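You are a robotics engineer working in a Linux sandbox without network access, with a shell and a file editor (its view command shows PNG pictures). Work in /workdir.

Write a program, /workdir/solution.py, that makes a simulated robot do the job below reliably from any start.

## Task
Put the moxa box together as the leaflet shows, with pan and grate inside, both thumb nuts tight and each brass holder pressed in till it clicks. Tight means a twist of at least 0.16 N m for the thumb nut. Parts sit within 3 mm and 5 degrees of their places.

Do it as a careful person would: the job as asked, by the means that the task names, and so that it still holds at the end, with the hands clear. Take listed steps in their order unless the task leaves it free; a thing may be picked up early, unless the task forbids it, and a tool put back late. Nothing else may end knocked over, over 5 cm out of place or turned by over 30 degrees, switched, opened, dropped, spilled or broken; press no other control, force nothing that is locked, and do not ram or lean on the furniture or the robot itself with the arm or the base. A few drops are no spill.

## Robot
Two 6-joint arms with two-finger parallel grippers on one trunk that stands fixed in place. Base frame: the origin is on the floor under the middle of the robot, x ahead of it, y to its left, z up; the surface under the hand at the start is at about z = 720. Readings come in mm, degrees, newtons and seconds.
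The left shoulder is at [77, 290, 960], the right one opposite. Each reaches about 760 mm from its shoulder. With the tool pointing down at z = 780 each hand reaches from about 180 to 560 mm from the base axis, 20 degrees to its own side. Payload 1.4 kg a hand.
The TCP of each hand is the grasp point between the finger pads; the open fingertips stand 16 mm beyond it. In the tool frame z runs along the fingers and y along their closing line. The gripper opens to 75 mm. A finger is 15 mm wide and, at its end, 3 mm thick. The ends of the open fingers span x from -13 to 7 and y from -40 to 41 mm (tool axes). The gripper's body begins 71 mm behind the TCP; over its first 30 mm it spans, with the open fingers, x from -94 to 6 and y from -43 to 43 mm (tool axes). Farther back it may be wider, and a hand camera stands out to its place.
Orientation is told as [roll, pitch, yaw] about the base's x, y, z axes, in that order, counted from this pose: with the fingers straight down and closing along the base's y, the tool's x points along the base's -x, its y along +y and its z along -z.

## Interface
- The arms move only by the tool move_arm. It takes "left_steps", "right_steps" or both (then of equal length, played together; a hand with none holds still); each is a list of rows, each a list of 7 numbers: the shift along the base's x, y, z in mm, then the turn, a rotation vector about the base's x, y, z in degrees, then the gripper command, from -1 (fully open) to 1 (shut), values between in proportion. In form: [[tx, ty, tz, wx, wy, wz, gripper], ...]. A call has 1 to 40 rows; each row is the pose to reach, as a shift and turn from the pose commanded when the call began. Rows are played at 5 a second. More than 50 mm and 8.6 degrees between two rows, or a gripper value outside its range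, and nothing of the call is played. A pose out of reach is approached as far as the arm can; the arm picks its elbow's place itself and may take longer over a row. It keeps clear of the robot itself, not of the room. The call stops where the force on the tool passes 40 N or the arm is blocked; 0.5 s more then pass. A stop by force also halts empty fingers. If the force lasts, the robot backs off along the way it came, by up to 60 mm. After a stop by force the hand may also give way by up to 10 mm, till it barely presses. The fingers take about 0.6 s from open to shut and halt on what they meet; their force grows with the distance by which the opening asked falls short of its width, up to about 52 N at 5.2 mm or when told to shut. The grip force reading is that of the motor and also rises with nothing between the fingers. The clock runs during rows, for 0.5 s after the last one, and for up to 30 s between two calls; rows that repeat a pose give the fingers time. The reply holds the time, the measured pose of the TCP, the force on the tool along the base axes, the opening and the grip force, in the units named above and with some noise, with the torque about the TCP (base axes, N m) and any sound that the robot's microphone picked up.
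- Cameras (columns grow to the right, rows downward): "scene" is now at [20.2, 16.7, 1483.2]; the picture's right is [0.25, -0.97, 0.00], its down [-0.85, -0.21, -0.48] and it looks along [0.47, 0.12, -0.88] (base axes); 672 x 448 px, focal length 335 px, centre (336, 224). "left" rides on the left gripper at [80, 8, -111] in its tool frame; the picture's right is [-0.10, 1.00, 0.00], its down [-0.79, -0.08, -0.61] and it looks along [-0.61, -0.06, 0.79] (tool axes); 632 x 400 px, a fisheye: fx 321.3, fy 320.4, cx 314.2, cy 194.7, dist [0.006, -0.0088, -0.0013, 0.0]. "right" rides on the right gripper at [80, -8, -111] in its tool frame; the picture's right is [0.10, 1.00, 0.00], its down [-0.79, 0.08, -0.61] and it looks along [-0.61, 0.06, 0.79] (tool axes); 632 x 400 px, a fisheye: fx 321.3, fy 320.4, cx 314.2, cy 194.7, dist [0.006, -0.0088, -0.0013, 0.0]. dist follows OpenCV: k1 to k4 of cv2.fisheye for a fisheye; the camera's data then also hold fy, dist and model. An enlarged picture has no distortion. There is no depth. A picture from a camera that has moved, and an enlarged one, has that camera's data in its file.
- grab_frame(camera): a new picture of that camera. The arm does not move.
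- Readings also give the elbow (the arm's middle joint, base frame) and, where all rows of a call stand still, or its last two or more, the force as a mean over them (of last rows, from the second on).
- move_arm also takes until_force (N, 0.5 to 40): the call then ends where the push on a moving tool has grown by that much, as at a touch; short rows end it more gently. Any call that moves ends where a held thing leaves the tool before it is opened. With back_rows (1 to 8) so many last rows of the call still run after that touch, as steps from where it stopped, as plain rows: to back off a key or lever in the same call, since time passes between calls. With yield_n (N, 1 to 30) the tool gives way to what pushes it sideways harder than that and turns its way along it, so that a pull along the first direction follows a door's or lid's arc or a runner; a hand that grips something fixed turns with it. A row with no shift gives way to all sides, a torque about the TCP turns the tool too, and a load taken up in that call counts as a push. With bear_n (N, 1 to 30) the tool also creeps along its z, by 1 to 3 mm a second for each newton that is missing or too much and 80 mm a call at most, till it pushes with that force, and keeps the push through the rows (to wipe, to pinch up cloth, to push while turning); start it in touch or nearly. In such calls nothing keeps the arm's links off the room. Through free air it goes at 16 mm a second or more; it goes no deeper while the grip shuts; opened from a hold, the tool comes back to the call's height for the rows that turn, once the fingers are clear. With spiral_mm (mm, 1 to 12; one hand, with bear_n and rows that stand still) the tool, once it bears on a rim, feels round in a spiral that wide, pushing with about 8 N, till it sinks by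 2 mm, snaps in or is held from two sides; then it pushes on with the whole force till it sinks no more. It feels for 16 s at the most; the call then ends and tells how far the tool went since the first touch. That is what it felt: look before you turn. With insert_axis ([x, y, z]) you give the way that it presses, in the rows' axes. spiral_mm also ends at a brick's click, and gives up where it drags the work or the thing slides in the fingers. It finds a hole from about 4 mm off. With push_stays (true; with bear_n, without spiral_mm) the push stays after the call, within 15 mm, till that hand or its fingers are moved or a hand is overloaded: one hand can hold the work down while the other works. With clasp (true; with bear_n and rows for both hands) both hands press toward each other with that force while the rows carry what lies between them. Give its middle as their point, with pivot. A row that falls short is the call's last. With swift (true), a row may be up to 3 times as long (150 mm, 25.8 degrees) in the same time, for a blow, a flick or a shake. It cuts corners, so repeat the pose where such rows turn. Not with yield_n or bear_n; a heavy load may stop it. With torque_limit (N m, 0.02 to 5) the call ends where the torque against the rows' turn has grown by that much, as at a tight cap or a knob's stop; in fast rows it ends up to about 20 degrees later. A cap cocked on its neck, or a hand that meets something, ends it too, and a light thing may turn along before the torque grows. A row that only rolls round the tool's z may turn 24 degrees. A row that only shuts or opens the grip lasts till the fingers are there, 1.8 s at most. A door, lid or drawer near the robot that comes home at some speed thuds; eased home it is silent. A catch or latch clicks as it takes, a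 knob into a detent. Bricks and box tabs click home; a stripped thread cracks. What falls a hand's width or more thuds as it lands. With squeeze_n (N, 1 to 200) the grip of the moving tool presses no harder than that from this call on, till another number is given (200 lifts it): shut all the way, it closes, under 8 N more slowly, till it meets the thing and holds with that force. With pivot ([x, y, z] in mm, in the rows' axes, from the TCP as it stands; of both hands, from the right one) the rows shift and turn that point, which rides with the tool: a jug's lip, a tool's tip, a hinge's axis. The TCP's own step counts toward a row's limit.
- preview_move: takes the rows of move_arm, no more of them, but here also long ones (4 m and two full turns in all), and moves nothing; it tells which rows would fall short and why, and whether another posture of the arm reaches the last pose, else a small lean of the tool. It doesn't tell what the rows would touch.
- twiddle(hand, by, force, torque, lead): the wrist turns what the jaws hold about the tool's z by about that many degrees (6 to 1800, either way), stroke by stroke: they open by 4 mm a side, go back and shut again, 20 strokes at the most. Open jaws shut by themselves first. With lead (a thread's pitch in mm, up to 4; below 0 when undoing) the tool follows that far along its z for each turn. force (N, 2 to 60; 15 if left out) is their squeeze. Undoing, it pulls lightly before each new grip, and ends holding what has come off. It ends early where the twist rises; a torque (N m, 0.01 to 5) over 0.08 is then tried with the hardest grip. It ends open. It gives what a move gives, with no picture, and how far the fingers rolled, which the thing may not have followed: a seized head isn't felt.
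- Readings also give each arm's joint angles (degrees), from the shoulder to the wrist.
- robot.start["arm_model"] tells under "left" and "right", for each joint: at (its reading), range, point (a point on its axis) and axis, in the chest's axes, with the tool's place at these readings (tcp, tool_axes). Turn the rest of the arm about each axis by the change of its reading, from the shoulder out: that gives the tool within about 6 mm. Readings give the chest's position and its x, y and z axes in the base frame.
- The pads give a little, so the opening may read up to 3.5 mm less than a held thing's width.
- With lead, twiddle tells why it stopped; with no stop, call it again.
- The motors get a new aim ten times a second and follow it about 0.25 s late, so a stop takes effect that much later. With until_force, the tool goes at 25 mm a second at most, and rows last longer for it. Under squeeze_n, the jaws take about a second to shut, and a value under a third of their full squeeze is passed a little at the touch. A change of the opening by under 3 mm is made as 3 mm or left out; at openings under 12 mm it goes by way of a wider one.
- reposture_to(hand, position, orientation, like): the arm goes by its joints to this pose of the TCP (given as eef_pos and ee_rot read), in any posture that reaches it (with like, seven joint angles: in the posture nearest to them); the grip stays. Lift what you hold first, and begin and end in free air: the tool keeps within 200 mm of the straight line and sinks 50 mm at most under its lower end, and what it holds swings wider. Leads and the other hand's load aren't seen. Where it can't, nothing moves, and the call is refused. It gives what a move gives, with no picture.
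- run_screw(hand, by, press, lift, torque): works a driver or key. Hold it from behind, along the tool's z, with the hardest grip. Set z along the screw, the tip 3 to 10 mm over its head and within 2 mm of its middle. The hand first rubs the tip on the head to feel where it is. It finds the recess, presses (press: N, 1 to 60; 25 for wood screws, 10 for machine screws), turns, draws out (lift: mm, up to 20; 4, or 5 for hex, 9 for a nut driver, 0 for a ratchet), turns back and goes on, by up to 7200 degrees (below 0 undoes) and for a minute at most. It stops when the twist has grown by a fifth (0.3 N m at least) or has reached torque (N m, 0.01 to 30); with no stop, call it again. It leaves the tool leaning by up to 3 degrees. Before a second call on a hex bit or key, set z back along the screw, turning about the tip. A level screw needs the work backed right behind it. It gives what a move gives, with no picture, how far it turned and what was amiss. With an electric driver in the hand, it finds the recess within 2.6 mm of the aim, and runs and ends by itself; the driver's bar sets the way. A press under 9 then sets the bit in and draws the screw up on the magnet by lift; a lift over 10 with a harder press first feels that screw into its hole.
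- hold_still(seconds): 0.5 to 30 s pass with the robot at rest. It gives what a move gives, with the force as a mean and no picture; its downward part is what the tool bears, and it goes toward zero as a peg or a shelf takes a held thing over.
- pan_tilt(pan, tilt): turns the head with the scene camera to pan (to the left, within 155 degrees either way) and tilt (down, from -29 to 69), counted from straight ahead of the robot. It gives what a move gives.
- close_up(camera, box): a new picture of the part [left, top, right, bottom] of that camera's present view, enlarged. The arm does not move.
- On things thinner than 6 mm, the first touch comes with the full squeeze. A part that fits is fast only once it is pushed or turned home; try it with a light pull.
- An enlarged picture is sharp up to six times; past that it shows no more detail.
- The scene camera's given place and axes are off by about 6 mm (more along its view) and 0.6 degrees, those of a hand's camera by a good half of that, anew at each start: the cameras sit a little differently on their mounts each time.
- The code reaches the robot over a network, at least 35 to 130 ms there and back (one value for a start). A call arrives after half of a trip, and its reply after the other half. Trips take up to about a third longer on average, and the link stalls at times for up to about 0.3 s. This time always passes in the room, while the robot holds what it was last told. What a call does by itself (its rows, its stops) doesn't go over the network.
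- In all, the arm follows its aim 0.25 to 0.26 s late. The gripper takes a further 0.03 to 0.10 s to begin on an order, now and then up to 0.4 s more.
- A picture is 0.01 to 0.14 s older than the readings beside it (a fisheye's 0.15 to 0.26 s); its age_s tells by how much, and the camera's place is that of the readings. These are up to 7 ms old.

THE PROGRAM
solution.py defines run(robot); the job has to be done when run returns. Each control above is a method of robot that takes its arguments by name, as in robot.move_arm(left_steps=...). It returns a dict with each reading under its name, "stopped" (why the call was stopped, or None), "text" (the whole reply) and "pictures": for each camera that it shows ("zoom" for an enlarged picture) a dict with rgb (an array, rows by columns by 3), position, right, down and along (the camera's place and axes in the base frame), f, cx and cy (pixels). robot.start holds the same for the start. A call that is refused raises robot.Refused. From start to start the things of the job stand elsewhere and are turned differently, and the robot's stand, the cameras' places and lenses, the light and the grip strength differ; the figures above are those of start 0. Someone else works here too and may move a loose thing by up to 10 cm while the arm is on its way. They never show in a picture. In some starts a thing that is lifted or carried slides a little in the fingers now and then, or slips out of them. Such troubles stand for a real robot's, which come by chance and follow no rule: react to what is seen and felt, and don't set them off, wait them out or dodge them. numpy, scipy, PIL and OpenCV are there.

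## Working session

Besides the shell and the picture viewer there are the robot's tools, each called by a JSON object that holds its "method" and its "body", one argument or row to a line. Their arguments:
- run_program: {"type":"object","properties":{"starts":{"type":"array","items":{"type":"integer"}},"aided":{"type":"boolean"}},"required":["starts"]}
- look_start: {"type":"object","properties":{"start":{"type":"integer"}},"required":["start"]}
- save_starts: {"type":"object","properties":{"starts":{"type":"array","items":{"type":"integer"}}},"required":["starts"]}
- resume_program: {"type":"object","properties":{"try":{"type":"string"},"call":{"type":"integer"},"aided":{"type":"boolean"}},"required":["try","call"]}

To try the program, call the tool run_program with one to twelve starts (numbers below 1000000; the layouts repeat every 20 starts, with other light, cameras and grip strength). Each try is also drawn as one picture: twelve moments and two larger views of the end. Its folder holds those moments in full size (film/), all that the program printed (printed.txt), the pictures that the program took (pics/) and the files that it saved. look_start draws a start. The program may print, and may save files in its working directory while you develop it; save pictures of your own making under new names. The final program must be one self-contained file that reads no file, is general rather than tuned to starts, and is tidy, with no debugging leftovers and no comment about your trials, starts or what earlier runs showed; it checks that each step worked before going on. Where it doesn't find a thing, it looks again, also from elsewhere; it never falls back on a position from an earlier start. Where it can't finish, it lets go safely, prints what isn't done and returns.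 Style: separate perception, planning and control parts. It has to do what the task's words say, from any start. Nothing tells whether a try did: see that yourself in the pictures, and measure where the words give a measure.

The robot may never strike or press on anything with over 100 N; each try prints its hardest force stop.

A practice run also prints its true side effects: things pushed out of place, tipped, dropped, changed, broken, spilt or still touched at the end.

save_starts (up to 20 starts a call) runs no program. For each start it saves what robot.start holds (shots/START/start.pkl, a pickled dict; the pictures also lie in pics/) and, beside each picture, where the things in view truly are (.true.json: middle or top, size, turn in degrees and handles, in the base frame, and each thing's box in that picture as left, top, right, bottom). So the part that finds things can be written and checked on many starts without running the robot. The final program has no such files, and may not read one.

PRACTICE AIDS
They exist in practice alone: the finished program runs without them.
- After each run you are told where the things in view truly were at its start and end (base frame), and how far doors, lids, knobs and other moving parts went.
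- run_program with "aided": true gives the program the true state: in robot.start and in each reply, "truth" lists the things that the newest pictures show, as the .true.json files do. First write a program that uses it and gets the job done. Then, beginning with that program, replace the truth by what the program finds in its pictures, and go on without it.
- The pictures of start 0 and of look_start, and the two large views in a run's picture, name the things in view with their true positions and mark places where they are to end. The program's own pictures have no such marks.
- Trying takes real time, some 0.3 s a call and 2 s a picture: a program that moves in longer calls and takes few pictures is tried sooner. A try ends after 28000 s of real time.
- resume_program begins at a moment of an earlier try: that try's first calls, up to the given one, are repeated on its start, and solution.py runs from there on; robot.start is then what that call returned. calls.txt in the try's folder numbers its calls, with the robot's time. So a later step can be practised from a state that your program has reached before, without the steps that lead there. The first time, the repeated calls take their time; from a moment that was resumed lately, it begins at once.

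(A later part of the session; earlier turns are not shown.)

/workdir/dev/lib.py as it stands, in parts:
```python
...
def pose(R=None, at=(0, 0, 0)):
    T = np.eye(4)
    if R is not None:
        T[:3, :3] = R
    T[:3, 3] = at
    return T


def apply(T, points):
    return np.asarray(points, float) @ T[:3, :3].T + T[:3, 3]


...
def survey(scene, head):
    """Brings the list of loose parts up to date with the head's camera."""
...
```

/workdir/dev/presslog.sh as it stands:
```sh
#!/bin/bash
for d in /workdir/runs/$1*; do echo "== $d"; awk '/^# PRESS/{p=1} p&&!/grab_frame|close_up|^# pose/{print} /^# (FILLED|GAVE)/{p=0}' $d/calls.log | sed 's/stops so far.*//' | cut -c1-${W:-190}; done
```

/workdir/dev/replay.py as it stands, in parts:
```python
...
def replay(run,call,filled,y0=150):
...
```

```bash
cd /workdir; cat > dev/w5.py <<'EOF'
"""first surveys of logged runs, offline"""
from replay import *
import glob,re,json
for d in sorted(sum((glob.glob(f'/workdir/runs/{r}*') for r in sys.argv[1:]),[])):
    run=d.split('/')[-1];n=int(run.split('start')[1])%20
    y0={4:50,17:50,19:100,2:200,14:200,16:200}.get(n,150)
    call=int(glob.glob(d+'/ck_*_b.pkl')[0].split('_')[-2])
    sc,head=replay(run,call,[],y0);t=time.time();survey(sc,head);W=pose(at=(488,y0,720))@inv(sc.pose)
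    print(run,len(sc.loose),[f'{b.shape.name[-4:]}{apply(W,b.middle).round()}t{deg(b.tilt):.0f}:{m:.2f}' for b,m in sc.loose.items() if m<SURE],'%.0fs'%(time.time()-t),flush=True)
EOF
cd dev; (python3 w5.py 037 038_start31 > /tmp/a.txt &  python3 w5.py 038_start30 > /tmp/b.txt; wait); cat /tmp/a.txt /tmp/b.txt
```

```text
037_start132 13 ['lder[313.  18. 736.]t1:0.58'] 12s
037_start204 13 ['tick[ 478. -218.  779.]t0:0.62'] 7s
037_start206 13 ['lder[347.  25. 750.]t0:0.61'] 13s
037_start210 13 ['tick[478. -55. 779.]t0:0.62', 'tick[ 478. -118.  779.]t0:0.64', 'tick[ 478. -181.  779.]t0:0.56', 'lder[295.  -4. 736.]t1:0.59'] 12s
037_start34 13 ['lder[ 411. -138.  750.]t0:0.62', 'lder[417.  52. 750.]t1:0.61', 'lder[382. -59. 750.]t1:0.60'] 14s
037_start43 13 ['tick[ 478. -181.  779.]t0:0.64', 'lder[364.  98. 750.]t0:0.61', 'lder[385.   8. 750.]t1:0.53'] 13s
038_start311 13 ['tick[478. -55. 779.]t0:0.63', 'lder[ 428. -153.  750.]t1:0.59'] 12s
038_start313 13 ['tick[ 478. -118.  779.]t0:0.61'] 8s
038_start315 13 ['tick[ 478. -181.  779.]t0:0.59', 'lder[344.  62. 750.]t1:0.57'] 12s
038_start317 13 ['tick[ 478. -155.  779.]t0:0.61', 'tick[ 478. -218.  779.]t1:0.62', 'tick[ 478. -281.  779.]t1:0.60', 'tick[ 478. -345.  779.]t1:0.65', 'lder[427. -67. 750.]t1:0.62', 'lder[ 391. -175.  750.]t1:0.61'] 12s
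038_start318 13 ['tick[478. -55. 779.]t0:0.58', 'tick[ 478. -118.  779.]t0:0.51', 'tick[ 478. -181.  779.]t0:0.58', 'tick[ 478. -244.  779.]t0:0.63', 'lder[ 349. -337.  736.]t178:0.60', 'lder[ 264. -238.  736.]t178:0.58'] 8s
038_start300 13 [] 9s
038_start301 13 [] 7s
038_start302 13 ['lder[307. 128. 736.]t0:0.61', ' nut[315. 210. 732.]t33:0.60'] 12s
038_start305 13 ['tick[478. -55. 779.]t0:0.61', 'tick[ 478. -118.  779.]t0:0.59', 'tick[ 478. -181.  779.]t0:0.61', 'lder[ 291. -103.  736.]t1:0.57'] 12s
038_start307 13 ['lder[315.  12. 736.]t1:0.59'] 12s
038_start308 13 ['lder[333.  88. 750.]t1:0.63', 'lder[402. -61. 750.]t1:0.59'] 12s
038_start309 13 ['tick[ 478. -181.  779.]t0:0.62', 'lder[383. -15. 750.]t1:0.64', 'lder[ 341. -156.  750.]t1:0.57'] 13s
```

```bash
cd /workdir; show(){ awk -v a=$2 -v b=$3 '/^[0-9]/{n=$1} n>=a && n<=b' runs/$1/calls.log | grep -v "grab_frame\|close_up\|pose True" | sed 's/stops so far.*//' | cut -c1-${4:-170}; echo; }; show 038_start301 466 470; show 038_start317 96 103; show 038_start311 526 536; show 038_start318 378 386
```

```text
# survey 6 []
# PLAN r holder [ 343. -305.] t81 g0.5 pick az-107 ln-26 c0.3+0.3 -> seat az44 ln55 c0.6+1.0 bend41
469 t1073.8 right 23 {} [338.0, -323.2, 947.0] [1.0, 23.4, -101.8] F [0.2, 1.1, 0.5] M [0.02, 0.02, 0.0] w 42.9 0.1 stopped in row 18 (right hand): the arm was blocked; t
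# MISHAP the right arm was stopped: stopped in row 18 (right hand): the arm was blocked; the commanded pose is now the measured one
470 t1075.0 right 3 {} [338.1, -323.2, 947.0] [1.0, 23.4, -101.8] F [-0.2, 0.1, 0.0] M [-0.03, 0.02, 0.0] w 42.9 0.0  

# survey 11 []
# PLAN l lid [548. 316.] t0 g0.1 pick az-15 ln30 c0.0+0.3 -> seat az-15 ln30 c0.0+0.5 bend46
98 t140.0 left 15 {} [538.7, 302.7, 819.5] [0.6, -29.1, -17.2] F [-1.2, -0.2, 0.0] M [-0.02, 0.05, -0.01] w 33.6 0.1 
# find lid OK m0.90 n273 moved [ 0.5  0.1 -0.1] [-0.1  0.1 -0.1] err[ 0.5  0.7 -0.1] tilt 0.2/0 yaw -90.0/-90.0
100 t143.7 left 13 {} [538.3, 300.6, 787.8] [0.8, -29.0, -17.9] F [-0.6, -0.1, 0.7] M [-0.01, 0.0, -0.01] w 33.6 0.0 
# settle [0.7 0.2 0.3] [-0.1 -0.   0.1] lag [ 0.1  0.3  0.1 -0.2 -0.2 -0.1]
101 t145.8 left 8 {} [538.5, 301.3, 764.7] [0.8, -29.0, -17.8] F [0.6, -0.2, 0.4] M [-0.01, 0.03, -0.04] w 33.6 0.0 
102 t147.2 left 3 {'squeeze_n': 200} [538.1, 301.2, 764.3] [0.9, -29.2, -17.9] F [-0.1, 0.5, 0.4] M [-0.01, 0.02, 0.03] w 0.0 45.4 
# MISHAP the lid isn't in the fingers as it should be
103 t148.1 left 2 {} [538.2, 300.8, 763.8] [0.9, -29.2, -18.0] F [0.3, 0.3, -0.1] M [-0.01, -0.02, 0.01] w 0.0 46.6 

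526 t1138.2 left 10 {} [469.7, -59.2, 859.2] [-0.1, -31.8, -37.1] F [-0.4, 0.5, -0.3] M [-0.05, 0.01, 0.01] w 17.1 12.5 
527 t1142.0 left 13 {} [593.6, 105.3, 915.4] [0.2, -31.7, -13.1] F [0.6, 0.7, 0.6] M [-0.04, 0.01, -0.01] w 17.1 12.5 
# held moxa stick OK m0.71 n76 moved [ 2.4 -0.9  2.2] [ 0.1 -0.6 -0.3] err[ 1.6 -1.9 -2. ] tilt 0.4/0 yaw -66.4/-64.0
# held moxa stick OK m0.71 n164 moved [-0.7  0.4  0.7] [-0.2 -0.4 -0.1] err[ 0.9 -1.5 -1.3] tilt 0.6/0 yaw -66.5/-64.0
530 t1145.9 left 13 {} [593.2, 106.6, 909.5] [0.1, -31.3, -12.8] F [1.7, 0.0, -0.6] M [0.03, 0.03, 0.02] w 17.1 12.2 
531 t1149.1 left 13 {} [593.7, 106.9, 907.0] [-0.2, -31.2, -12.6] F [0.8, -0.7, 0.2] M [0.01, -0.02, -0.01] w 17.1 12.1 
# settle [0.1 0.4 0.7] [-0.  -0.   0.1] lag [ 0.2 -0.2  0.2 -0.3 -0.3 -0.2]
532 t1150.9 left 6 {} [594.2, 107.7, 894.1] [-0.2, -31.2, -12.5] F [1.2, -0.1, -0.7] M [0.0, 0.02, -0.03] w 17.1 11.7 
533 t1152.9 left 6 {} [594.5, 108.1, 882.0] [-0.3, -31.4, -12.4] F [4.2, -1.7, 0.6] M [0.06, 0.0, 0.02] w 17.1 12.0 
534 t1154.5 left 5 {} [594.0, 107.5, 873.1] [-0.3, -31.4, -12.4] F [-0.5, -0.1, 2.8] M [0.03, 0.01, -0.01] w 17.1 12.1 
# lower short -3.6 [-0.3 -0.4]
# MISHAP the moxa stick has swung aside in the fingers
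535 t1156.1 left 5 {} [594.1, 107.7, 873.3] [-0.3, -31.4, -12.4] F [1.1, 0.2, 1.7] M [0.07, 0.07, -0.02] w 17.1 12.0 
536 t1158.8 left 10 {} [593.2, 108.1, 911.1] [-0.3, -31.4, -12.5] F [-2.4, 1.2, 0.1] M [-0.02, -0.02, 0.0] w 17.1 11.8 

378 t891.9 left 2 {} [593.9, 198.3, 816.9] [-3.9, -66.3, -40.7] F [0.5, 0.2, -1.4] M [-0.03, 0.0, -0.02] w 29.4 54.2 
379 t893.0 left 3 {} [594.0, 199.3, 816.7] [-3.9, -66.3, -40.7] F [-0.2, -0.1, -0.7] M [-0.04, 0.0, -0.04] w 39.6 0.0 
380 t895.6 left 10 {} [592.0, 198.9, 851.7] [-4.5, -66.0, -40.2] F [-0.3, -0.5, 0.0] M [0.01, -0.01, 0.0] w 39.6 0.0 
# seated brass holder FAIL m0.00 n0 moved [0. 0. 0.] [0. 0. 0.] err[ 1.6 -2.   0. ] tilt 0.0/0 yaw -90.2/-53.0
383 t898.1 left 8 {} [590.9, 199.3, 872.9] [-5.1, -65.7, -39.6] F [0.9, -1.1, -1.1] M [0.0, -0.02, 0.01] w 39.6 0.1 
# seated brass holder OK m0.61 n79 moved [0.  1.5 0.8] [0.3 0.1 0. ] err[ 1.6 -0.4  0.8] tilt 0.3/0 yaw -90.2/-53.0
# PRESS ('left', -15, 25, np.float64(0.3))
386 t901.5 left 12 {} [594.5, 194.2, 868.9] [-0.8, -24.1, -12.7] F [-1.4, 0.0, -0.4] M [-0.02, -0.02, -0.04] w 4.8 0.1 
```

```bash
cd /workdir && ls && wc -l src/*.py && cat solution.py
```

```text
dev
pics
runs
shots
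solution.py
src
start0
tools
v
    15 src/00_head.py
   345 src/10_geometry.py
   184 src/20_kit.py
   122 src/25_robot.py
   244 src/30_fit.py
   175 src/35_calibration.py
   274 src/40_survey.py
    72 src/45_inspect.py
   405 src/50_planning.py
   191 src/60_control.py
   247 src/65_skills.py
   230 src/70_job.py
  2504 total
import sys; sys.path.insert(0,'/workdir/dev'); import harness as H
def run(robot): H.whole(robot)
```

```bash
cd /workdir && cat src/65_skills.py
```

```text
# ======================================================================================
# Control: taking, setting down and seating parts
# ======================================================================================

def look(scene, arm):
    """Takes a picture with a hand's camera, and learns from it where the hand is."""
    whole = arm.camera.frame()
    arm.camera.learn_pose([whole], scene, arm.load)
    return whole


def close_in(scene, arm, T, clear):
    """Brings the open fingers down on either side of a part, from some height over a pose."""
    above = shifted(T, UP * clear)
    arm.settle(above, above[:3, 3], scene.bodies(), 1.0)
    arm.run([*arm.descend(above, clear, 4), arm.command(T)])
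    miss = arm.tool[:3, 3] - T[:3, 3]
    if norm(miss[:2]) < 4 and 1.5 < abs(miss[2]) < 8:       # friction in the joints accounts for that much
        arm.run([arm.command(shifted(T, -UP * miss[2]))] * 2)
    if norm(miss[:2]) > 4 or arm.tool[2, 3] > T[2, 3] + 4:
        raise Mishap(f"the {arm.side} fingers met something on their way down")


def hover(scene, way):
    """Goes to where the hand's camera sees a part and the open fingers are over it; returns the picture."""
    above = shifted(way.pick.tool, UP * (tips_clear(way.pick.tool, way.part) + 28))
    way.arm.travel(above, scene.bodies(), way.pick.width)
    return look(scene, way.arm)


def take(scene, way):
    """Picks a loose part up as planned, after a close look at it."""
    arm, grip = way.arm, way.grip
    part = find_again(scene, arm.camera, hover(scene, way), way.part)
    if not part:
        scene.dismiss(way.part)
        raise Mishap(f"the {way.part.shape.name} isn't where it was")
    del scene.loose[way.part]
    scene.loose[part] = CONFIRMED
    if way.seat and scene.sits_in(way.seat, part):
        raise Mishap(f"the {part.shape.name} is in its seat already")
    T = grip.tool(part, grip.spin_of(part, way.pick.tool))
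    change = step_between(way.pick.tool, T, T[:3, 3])
    if norm(change[:3]) > 12 or norm(change[3:]) > rad(15) or hand_gaps(T, way.pick.width, scene.bodies()).min() < 0:
        raise Mishap(f"the {part.shape.name} lies otherwise than it seemed")
    close_in(scene, arm, T, tips_clear(T, part))
    hold = inv(arm.tool) @ part.pose
    del scene.loose[part]
    arm.shut(grip.handle.squeeze)
    arm.close_on(part.shape, grip, hold)
    way.pick.tool = T


def measure_held(scene, arm, *with_it):
    """Looks how the part sits in the hand; returns the views, which show the other bodies too."""
    whole = look(scene, arm)
    part = see_held(scene, arm, [whole], [(2, 0), (4, 0), (4, 12), (4, 24)])
    if part:
        arm.hold(part)
    views = close_views(arm.camera, whole, arm.load, *with_it)
    part = see_held(scene, arm, views, [(2, 0)])
    if not part:
        raise Mishap(f"the {arm.held.shape.name} doesn't show in the hand")
    arm.hold(part)
    return views


def aim(scene, arm, seat, near):
    """The tool's pose at which the held part is in its seat."""
    goal = arm.grip.handle.turn(scene.goal(seat))
    spin = arm.grip.spin_of(goal, near)
    return arm.grip.tool(goal, spin if goal.shape.round else np.pi * round(spin / np.pi))


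FEELS = 16                      # how often the mouth of a seat is felt for


def drift_at(arm, T):
    """How much farther out than a hand at rest a descending one runs."""
    return 1.2 * unit((T[:3, 3] - arm.linkage.base) * [1, 1, 0])


def enter(scene, arm, seat, near):
    """Brings the held part down into its seat; where it lands on the rim, it tries a little aside."""
    arm.travel(shifted(aim(scene, arm, seat, near), UP * seat.hover), scene.bodies())
    arm.check_grip()
    misses, drift = [], drift_at(arm, near)
    for k in range(FEELS):
        measure_held(scene, arm, scene.goal(seat))
        home, feel = aim(scene, arm, seat, near), next_feel(misses)
        foot = apply(inv(home), scene.goal(seat, seat.proud).pose[:3, 3])
        above = shifted(home, feel - drift + UP * (seat.depth + 4))
        arm.settle(above, apply(above, foot), scene.bodies(), *((1.0, 2) if k else (0.6, 3)))
        short = lower(arm, shifted(home, feel - drift + UP * seat.proud), seat.depth - seat.proud)
        arm.check_grip()
        if short < -3.5 and seat.shape is STICK:
            raise Mishap("the moxa stick has swung aside in the fingers")
        if short < 2.5:
            return
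        landed = (apply(arm.tool, foot) - apply(home, foot)) * [1, 1, 0]
        misses += [feel, landed]
        if norm(landed - feel) < 2.5:       # else it has slid along the rim
            drift += 0.4 * (landed - feel)
        arm.rise(max(above[2, 3] - arm.tool[2, 3], 4) + 14)
    raise Mishap(f"the {seat.shape.name} doesn't go in")


def lower(arm, T, rim=0.0):
    """Goes straight down to a pose, in stages, till the held part rests; returns how far short it stays.

    Once the part is past a rim, at some height over the pose, it may be pushed harder.
    """
    aimed_at = arm.tool[2, 3] - T[2, 3]
    while aimed_at > -6:
        stage = min(13, aimed_at + 6)
        arm.run(arm.descend(shifted(T, UP * aimed_at), stage, 2.2))
        aimed_at, short = aimed_at - stage, arm.tool[2, 3] - T[2, 3]
        if short > aimed_at + (5.5 if short > max(rim - 4, 2.5) else 12):
            break
    return arm.tool[2, 3] - T[2, 3]


def let_go(arm, width, rise):
    """Eases the arm, opens the fingers a little from a width and goes straight up."""
    arm.run(arm.through([arm.joints]))
    arm.open(width + 2 * RELEASE_GAP)
    arm.rise(rise)


def look_at_seat(scene, arm, seat):
    """The part in or at a seat as it shows from over it, and from higher up if it seems amiss; or None."""
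    seen = see_seated(scene, arm.camera, look(scene, arm), seat)
    if not seen or not scene.sits_in(seat, seen):
        arm.rise(25)
        seen = see_seated(scene, arm.camera, look(scene, arm), seat)
    return seen


def set_down(scene, arm, T):
    """Leaves the held part on what is under it, with the tool about at a pose."""
    arm.travel(shifted(T, UP * (55 if arm.held.shape is STICK else 30)), scene.bodies())
    above = shifted(T, UP * 8)
    arm.settle(above, above[:3, 3], scene.bodies(), 2.0, 2)
    lower(arm, T)
    let_go(arm, arm.grip.handle.width, max(tips_clear(arm.tool, arm.load), 15) + 25)


def put_down(scene, arm):
    """Lowers the held part onto whatever is right under it."""
    skin = arm.load.skin
    lower(arm, shifted(arm.tool, -UP * (skin[:, 2] - scene.heights(skin)).min()))


def stage(scene, way):
    """Sets the held part down on the board, from where it is easier to take."""
    arm, planned = way.arm, way.part.at(way.drop.tool @ way.grip.hold)
    arm.travel(shifted(way.drop.tool, UP * 30), scene.bodies())
    arm.check_grip()
    measure_held(scene, arm)
    lowest = apply(way.drop.tool, arm.held.skin)[:, 2].min()
    set_down(scene, arm, shifted(way.drop.tool, UP * (planned.skin[:, 2].min() - lowest)))


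# ======================================================================================
# Control: pressing a holder in, and tightening a nut
# ======================================================================================

PRESSES = (11, 18, 22, 26, 30, 34, 37)
LIGHT_SQUEEZE = 17              # the pads then slip on a nut before its thread comes to harm
SEATED_TWIST, LEAST_TWIST, FIRM_TWIST = 0.13, 0.24, 0.33        # N m


def press(scene, way):
    """Presses a holder home with the fingertips in its mouth, harder each time till it clicks.

    The holder isn't gripped for this, since a grip could lever it out of its catch again.
    """
    arm, T = way.arm, shifted(way.pick.tool, -drift_at(way.arm, way.pick.tool))
    above = shifted(T, UP * tips_clear(T, way.part))
    arm.settle(above, apply(above, WEDGE), scene.bodies(), 1.5, 2)
    if lower(arm, T) > 6.5:
        raise Mishap("the fingertips miss the brass holder's mouth")
    for force in PRESSES:
        rest = arm.joints
        hard = arm.pushing(rest, apply(arm.tool, WEDGE), np.r_[-force * UP, 0, 0, 0])
        if arm.play([*arm.through([hard], 0.6), hard, hard, hard, *ramp(arm, hard, rest, 0.8)]) or arm.ear.clicked:
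            break
    arm.run([*arm.through([arm.joints]), arm.joints, arm.joints], 0.0)
    arm.rise(tips_clear(arm.tool, way.part) + 25)
    way.seat.fast = arm.ear.clicked
    if not way.seat.fast:
        raise Mishap("the brass holder doesn't click")


def round_nut(way, angles, push=0.0):
    """Rows that turn the hand clockwise about a nut's axis, by these angles from where a stroke begins."""
    arm, about = way.arm, way.part.middle
    return [arm.pushing(arm.command(turned(way.pick.tool, rot_z(-angle), about)), about, np.r_[-push * UP, 0, 0, 0])
            for angle in angles]


def twist_firmly(way, sweep):
    """Twists a nut in small steps with the full grip. Returns the twist that it bore, and how far the hand turned."""
    twists = [0.0]
    way.arm.shut(200)
    for angle in np.arange(rad(3), min(sweep, rad(48)), rad(3)):
        way.arm.run(round_nut(way, [angle] * 4))
        twists.append(way.arm.twist(way.part.middle))
        borne = np.mean(sorted(twists)[-2:])
        if borne > FIRM_TWIST or angle > rad(14) and borne < 0.08:
            break
    return borne, angle


def screw_down(way):
    """Runs a nut down its stud, stroke by stroke, till it is tight; the open fingers are round it."""
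    arm, seat, sweep, bearing, borne = way.arm, way.seat, way.turn_to(way.drop.tool), None, 0.0
    for _ in range(int(2 * np.pi * (seat.proud / PITCH + 2) / sweep) + 4):
        before, (borne, angle) = borne, twist_firmly(way, sweep) if bearing or not seat.proud else (0.0, 0.0)
        if borne > FIRM_TWIST or min(before, borne) > LEAST_TWIST:
            return
        arm.shut(LIGHT_SQUEEZE)
        if not arm.spans(way.grip.handle):
            raise Mishap("the thumb nut isn't between the fingers")
        stroke = np.linspace(angle, sweep, 2 + int((sweep - angle) / rad(7.5)))
        limit = {"torque_limit": SEATED_TWIST} if seat.proud < 0.6 * PITCH else {}
        bearing = arm.play(round_nut(way, stroke, 2.0), **limit)
        if bearing and "torque" not in bearing:
            raise Mishap(f"the {arm.side} arm was stopped: {bearing}")
        angle = way.turn_to(arm.tool)
        seat.turned += angle
        back = round_nut(way, np.linspace(angle, 0, 2 + int(abs(angle) / rad(7.5))))
        arm.run([*arm.through(back[:1]), back[0], *back, back[-1]], way.pick.width)
        if arm.adrift:
            arm.commanded = (arm.commanded + arm.joints + arm.lag) / 2
    raise Mishap("the thumb nut doesn't come tight")


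def tighten(scene, way):
    """Takes a nut that is on its stud, screws it tight and lets go."""
    arm, seat = way.arm, way.seat
    close_in(scene, arm, way.pick.tool, tips_clear(way.pick.tool, seat.part))
    screw_down(way)
    seat.fast = True
    let_go(arm, way.grip.handle.width, tips_clear(arm.tool, seat.part) + 25)
```

```bash
cd /workdir && cat src/60_control.py src/70_job.py
```

```text
# ======================================================================================
# Control: one arm
# ======================================================================================

class Mishap(Exception):
    """A step didn't work; the job looks again and goes on from what it then finds."""


@contextlib.contextmanager
def reported():
    """Tells of a mishap, and goes on."""
    try:
        yield
    except Mishap as mishap:
        print(mishap)


class Ear:
    """Follows by its sounds whether a catch has taken, or has let go again."""
    clicked = False

    def listen(self, reply):
        heard = str(reply.get("heard"))
        self.clicked = "snap" in heard or "click" in heard or self.clicked and "pop" not in heard


class Arm:
    """Moves an arm to true poses, allowing for its soft, sticky joints."""
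    FRICTION = rad([0.1, 0.3, 0.13, 0.2, 0.15, 0.1])        # how far each joint stays behind its command
    EASE = (1, 0.8, 0.6, 0.45, 0.33, 0.24, 0.16, 0.1, 0.05, 0.02, 0)

    def __init__(self, robot, side, ear):
        self.robot, self.side, self.ear, self.linkage = robot, side, ear, Linkage(side)
        self.read(robot.start)
        self.commanded, self.opening = self.joints, self.width
        self.adrift = False         # a stop leaves the robot's command unknown by some millimetres
        self.lag = np.zeros(6)      # the command less the reading, at the end of a descent
        self.setbacks = []          # tool poses at which the present step has failed before
        self.grip = self.held = None        # how it holds a part, and that part in the tool's axes
        self.model = Calibration(self.linkage,
                                 inv(self.linkage.tool(self.joints)) @ View(robot.start["pictures"][side]).given)
        self.camera = HandCamera(robot, self)

    def read(self, reply):
        R = Rotation.from_euler("xyz", reply[self.side + "_ee_rot"], degrees=True).as_matrix() @ DOWN
        self.joints = self.linkage.solve(pose(R, reply[self.side + "_eef_pos"]), stretch=True)
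        self.width, self.reply = reply[self.side + "_width"], reply
        self.ear.listen(reply)

    def twist(self, about):
        """The torque with which the tool turns something clockwise about an upright axis, in N m."""
        force, torque = self.reply[self.side + "_contact_force"], self.reply[self.side + "_wrist_torque"]
        return torque[2] + np.cross(self.tool[:3, 3] - about, force)[2] / 1000

    @property
    def tool(self):
        return self.model.tool(self.joints)

    @property
    def load(self):
        """The held part, where it now is."""
        return self.held and self.held.at(self.tool @ self.held.pose)

    def play(self, path, opening=None, **options):
        """Commands rows of joints. Returns why the robot stopped them, or None."""
        self.opening = float(np.clip(self.opening if opening is None else opening, 0, OPEN))
        path = [self.linkage.within_stops(q) for q in path]
        path = [q for a, b in zip([self.commanded, *path], path) for q in in_short_steps(self, a, b)]
        for first in range(0, len(path), 40):
            origin, chunk = self.linkage.tool(self.commanded), path[first:first + 40]
            steps = [step_between(origin, self.linkage.tool(q), origin[:3, 3]) for q in chunk]
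            rows = [[*map(float, np.r_[step[:3], deg(step[3:]), 1 - 2 * self.opening / OPEN])] for step in steps]
            try:
                self.read(self.robot.move_arm(**{self.side + "_steps": rows}, **options))
            except self.robot.Refused as refusal:
                return str(refusal)
            stopped = self.reply["stopped"] or ("out of reach" if "out of reach" in self.reply["text"] else None)
            self.commanded = self.joints if stopped else chunk[-1]
            if stopped:
                self.adrift = True
                return stopped
        return None

    def run(self, path, opening=None, **options):
        """Plays rows that nothing should stop."""
        stopped = self.play(path, opening, **options)
        if stopped:
            raise Mishap(f"the {self.side} arm was stopped: {stopped}")

    def resume(self):
        """After a stop, and in free air: gives the robot a command that is known again."""
        if self.adrift:
            T = self.linkage.tool(self.commanded)
            angles = Rotation.from_matrix(T[:3, :3] @ DOWN).as_euler("xyz", degrees=True)
            try:
                self.read(self.robot.reposture_to(hand=self.side, position=T[:3, 3].tolist(),
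                                                  orientation=angles.tolist(),
                                                  like=self.reply[self.side + "_joint angles"]))
                self.adrift = False
            except self.robot.Refused:
                self.commanded = self.joints

    def through(self, corners, speed=1.0):
        """Rows from the present command through these joints."""
        corners = [self.commanded, *corners]
        return [q for a, b in zip(corners, corners[1:]) if norm(b - a) > 1e-4 for q in ramp(self, a, b, speed)]

    def command(self, T):
        """The command that brings the tool down to a true pose."""
        q = self.model.joints(T)
        if q is None:
            raise Mishap(f"a pose is out of the {self.side} arm's reach")
        if self.held:
            q = self.pushing(q, apply(T, self.held.middle), np.r_[WEIGHTS[self.held.shape] * UP, 0, 0, 0])
        return q + self.lag

    def travel(self, T, bodies, opening=None):
        """Goes to a pose by a clear path, and comes to rest."""
        width = max(self.width, opening or 0)
        path = self.through(route(self, self.command(T) - self.lag, width, bodies))
        self.run([*path, *[path[-1] if path else self.commanded] * 2], opening)

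    def rise(self, by):
        """Goes straight up from where the tool is, slowly at first."""
        start, height = self.joints, self.tool[2, 3]
        kept = (self.commanded - start) * [1, 0, 0, 0, 1, 1]
        steps = [step for step in (3, 7, 12, 18, 26, 36, 48, 63, 80, 100) if step < by - 2]
        path = itertools.accumulate((*steps, by, by), lambda q, step: lifted(self, q, height + step), initial=start)
        self.run(self.through([start + kept])[:-1] + [q + kept for q in path])

    def settle(self, T, point, bodies, tolerance=0.6, tries=3):
        """Eases down on a pose from just above it, till a point that rides with the tool is true."""
        lead = run_up(self, self.command(T) - self.lag, bodies)
        self.lag = -np.sign(lead) * self.FRICTION
        for _ in range(tries):
            goal = self.command(T)
            self.run(self.through([goal + lead], 0.5) + [goal + share * lead for share in self.EASE])
            error = step_between(self.tool, T, point)
            if max(norm(error[:2]), abs(error[2]) / 2, 60 * norm(error[3:])) < tolerance:
                break
            miss = self.model.joints(T) - self.joints
            self.lag = np.clip(self.lag + miss - 0.5 * miss.clip(-rad(0.4), rad(0.4)), -rad(3), rad(3))
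        return error

    def descend(self, T, depth, step=3.0):
        """Rows that go straight down from a pose."""
        count = int(np.ceil(depth / step))
        return [self.command(shifted(T, -UP * depth * (k + 1) / count)) for k in range(count)]

    def pushing(self, q, point, wrench):
        """The command that makes the tool push and twist (N, N mm) at a point, where it is held at q."""
        return q + self.linkage.jacobian(q, point).T @ wrench / self.linkage.STIFFNESS

    def shut(self, squeeze):
        self.run([self.commanded] * (3 if squeeze > 100 else 6), 0.0, squeeze_n=squeeze)

    def open(self, opening):
        self.held = self.grip = None
        self.run([self.commanded] * 3, opening)

    def close_on(self, shape, grip, hold):
        """Notes a part that lay at hold (tool axes) before the pads took it into their middle."""
        axis = hold[:3, 2]
        on_pads = hold[:3, 3] + axis * (((0, 0, 9) - hold[:3, 3]) @ axis)
        hold = shifted(turned(hold, rot_between(axis, unit(axis * [1, 0, 1])), on_pads), -on_pads * [0, 1, 0])
        self.grip, self.held = replace(grip, hold=hold), Body(shape, hold)
        self.check_grip()

    def hold(self, part):
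        """Notes where the held part was seen."""
        self.held = part.at(inv(self.tool) @ part.pose)
        self.grip = replace(self.grip, hold=self.held.pose)

    @contextlib.contextmanager
    def trying(self, T):
        """Notes a tool pose as a setback if what is done there fails."""
        try:
            yield
        except Mishap:
            self.setbacks.append(T)
            raise

    def spans(self, handle):
        """Whether the fingers are as far apart as they are on a handle; their pads give a little."""
        return -4.5 < self.width - handle.width < 2.5

    def check_grip(self):
        if not self.spans(self.grip.handle):
            raise Mishap(f"the {self.held.shape.name} isn't in the fingers as it should be")


# ======================================================================================
# The job
# ======================================================================================

TRIES = 12                      # for each seat; a part that has to be turned over takes a few
CLEAR_HEIGHT = 980              # a hand this high is out of the way


class Job:
    """Fills the seats in the leaflet's order; after each step or mishap it looks, and plans anew."""

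    def __init__(self, robot):
        self.robot, self.ear = robot, Ear()
        self.arms = [Arm(robot, side, self.ear) for side in ("left", "right")]
        self.head = HeadCamera(robot, self.arms)
        self.scene = None
        self.amiss = False          # whether a mishap may have left a hand among the things
        self.errand = None          # the transfer that a hand is in the middle of

    def park(self):
        """Takes the hands out of the way."""
        for arm, other in zip(self.arms, self.arms[::-1]):
            T = parking(self.scene.pose[1, 3] if self.scene else 120.0, arm.side)
            other.linkage.keep_off(T[:3, 3])
            if norm(arm.tool[:3, 3] - T[:3, 3]) > 40:
                arm.travel(T, self.scene.bodies() if self.scene else [])
            arm.resume()

    def find_scene(self):
        """Finds the board with the head's camera."""
        self.park()
        for pan, tilt in ((9, 57), (9, 50), (20, 57), (-2, 57), (9, 64)):
            self.robot.pan_tilt(pan=pan, tilt=tilt)
            board = find_board(self.head.frame())
            if board is not None:
                self.scene = Scene(board)
                self.park()
                self.robot.pan_tilt(pan=float(0.8 * deg(heading(board[:3, 3] - [0, 20, 0]))), tilt=57)
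                if self.head.learn_pose(self.scene):
                    return
        self.scene = None
        raise Mishap("the work board doesn't show")

    def get_bearings(self):
        """Finds the things, and where the cameras and hands truly are."""
        self.find_scene()
        survey(self.scene, self.head)
        for arm in self.arms:
            side = arm.linkage.outward
            for y, azimuth, lean, opening in ((130, 40, 30, 45), (40, 10, 15, 23)):
                at = (410, self.scene.pose[1, 3] + side * y - 130 * (side < 0), 930)
                arm.travel(pose(aimed(rad(-side * azimuth), rad(lean)), at), self.scene.bodies(), opening)
                whole = arm.camera.frame()
                arm.camera.learn_mount(whole)
                arm.camera.learn_pose([arm.camera.placed(whole)], self.scene)
            self.park()

    def look_around(self, shape):
        """Looks for one more part with the hands' cameras, also where the head can't see."""
        known = self.scene.surely_loose(shape)
        for arm in self.arms:
            for T in lookouts(self.scene, arm):
                arm.travel(T, self.scene.bodies(), OPEN)
                whole = look(self.scene, arm)
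                search(self.scene, arm.camera, whole, [whole])
                if self.scene.surely_loose(shape) - known:
                    return self.park()
            self.park()

    def plan(self, seat):
        """Looks, and returns the next transfer for a seat; or None where a part turns out to be in it."""
        scene = self.scene
        survey(scene, self.head)
        if scene.adopt(seat):
            return None
        way = next_transfer(scene, self.arms, seat) if scene.surely_loose(seat.shape) else None
        if not way and not scene.all_found(seat.shape):
            self.look_around(seat.shape)
            if scene.adopt(seat):
                return None
            way = next_transfer(scene, self.arms, seat)
        if not way:
            scene.start_afresh(seat.shape)
            raise Mishap(f"no {seat.shape.name} is found where a hand can take it")
        return way

    def fetch(self, seat):
        """Brings a part to a seat, or a step nearer to it."""
        scene, seat.turned = self.scene, 0.0
        way = self.plan(seat)
        if not way:
            return
        with way.arm.trying(way.pick.tool):
            take(scene, way)
            self.errand = way
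            way.arm.rise(45)
            way.arm.check_grip()
        with way.arm.trying(way.drop.tool):
            self.insert(way) if way.seat else stage(scene, way)
        self.errand = None

    def unload(self, way):
        """After a mishap with a part in the hand: puts it back, or looks whether it has fallen into its seat."""
        scene, arm, seat = self.scene, way.arm, way.seat
        arm.run([arm.commanded] * 5)
        if arm.width > 5:
            arm.rise(40)
            set_down(scene, arm, way.pick.tool)
        elif seat in scene.seats and norm((arm.tool - way.drop.tool)[:2, 3]) < 30:
            arm.rise(15)
            arm.open(way.pick.width)
            seen = look_at_seat(scene, arm, seat)
            if seen:
                scene.loose[seen] = CONFIRMED
                scene.adopt(seat)

    def insert(self, way):
        """Sets the held part into its seat, lets go and looks that it is there."""
        scene, arm, seat = self.scene, way.arm, way.seat
        enter(scene, arm, seat, way.drop.tool)
        scene.put(seat)
        arm.held = None
        let_go(arm, way.grip.handle.width, tips_clear(arm.tool, seat.part) + 25)
        if seat in scene.seats:
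            self.check(arm, seat)

    def check(self, arm, seat):
        """Looks at a part in its seat; where it shows to be amiss, it counts as loose again."""
        scene = self.scene
        seen = look_at_seat(scene, arm, seat)
        if seen and seat.shape is NUT and not (seat.fast and seat.turned > rad(1800)):
            over = seen.pose[2, 3] - scene.goal(seat).pose[2, 3]
            if abs(over - seat.proud) > 3:
                seat.fast, seat.turned = False, 2 * np.pi * max(NUT_TRAVEL - over, 0) / PITCH
        if seat.fast or seen and scene.sits_in(seat, seen):
            return scene.put(seat, seen)
        if seen:
            seat.part, scene.loose[seen] = None, CONFIRMED
            raise Mishap(f"the {seat.shape.name} doesn't sit right")
        self.park()
        if self.strayed(seat):
            raise Mishap(f"the {seat.shape.name} isn't in its seat")

    def strayed(self, seat):
        """Whether the part that was left in a seat shows elsewhere; the seat then counts as empty."""
        scene, part = self.scene, seat.part
        seat.part = None
        survey(scene, self.head)
        if not scene.adopt(seat) and not scene.all_found(seat.shape):
            seat.part = part
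            scene.forget_doubtful()
        return not seat.part

    def finish(self, seat):
        """Tightens a nut, or presses a holder, that is in its seat."""
        scene = self.scene
        planner, skill = (to_turn, tighten) if seat.shape is NUT else (to_press, press)
        way = planner(scene, self.arms, seat)
        if not way:
            raise Mishap(f"no hand can work on the {seat.shape.name}")
        if any(arm is not way.arm and arm.tool[2, 3] < CLEAR_HEIGHT for arm in self.arms):
            self.park()
        hover(scene, way)
        if any(arm.setbacks for arm in self.arms):
            self.check(way.arm, seat)
            hover(scene, way)
        with way.arm.trying(way.pick.tool):
            skill(scene, way)
        self.check(way.arm, seat)

    def withdraw(self):
        """After a mishap: sets down what is held, lets go, and takes the hands up and away."""
        way, self.errand = self.errand, None
        if way and way.arm.held:
            with reported():
                self.unload(way)
        if way and way.arm.held and way.arm.width > 5:
            with reported():
                put_down(self.scene, way.arm)
        for arm in self.arms:
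            if arm.held or arm.tool[2, 3] < CLEAR_HEIGHT:
                with reported():
                    let_go(arm, arm.width if arm.opening < 1 else arm.opening - 2 * RELEASE_GAP, 55)
        self.park()

    def fill(self, seat):
        """Works on a seat till it is done, or the tries are used up."""
        self.ear.clicked = False
        for _ in range(TRIES):
            try:
                if self.amiss:
                    self.withdraw()
                self.amiss = False
                if not seat.done:
                    self.finish(seat) if seat.part else self.fetch(seat)
                if seat.done or not seat.part or any(arm.adrift for arm in self.arms):
                    self.park()
                if seat.done:
                    break
            except Mishap as mishap:
                print(mishap)
                self.amiss = True
        for arm in self.arms:
            arm.setbacks.clear()
        return seat.done

    def last_look(self):
        """Whether the sticks, which nothing holds fast, are all still in their holders."""
        whole = self.head.frame()
        views = [self.head.zoom(whole, np.vstack([part.skin for part in self.scene.seated]), 4)]
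        return not any([self.strayed(seat) for seat in self.scene.seats
                        if seat.shape is STICK and not still_there(self.scene, views, seat.part, 0.4)])

    def work(self):
        self.get_bearings()
        for _ in range(3):
            if not all(self.fill(seat) for seat in self.scene.seats) or self.last_look():
                break


def run(robot):
    job = Job(robot)
    with reported():
        job.work()
    with reported():
        job.withdraw()
    left = [seat.shape.name for seat in job.scene.seats if not seat.done] if job.scene else ["everything"]
    print("Not done: " + ", ".join(left) if left else "The moxa box is put together.")
```

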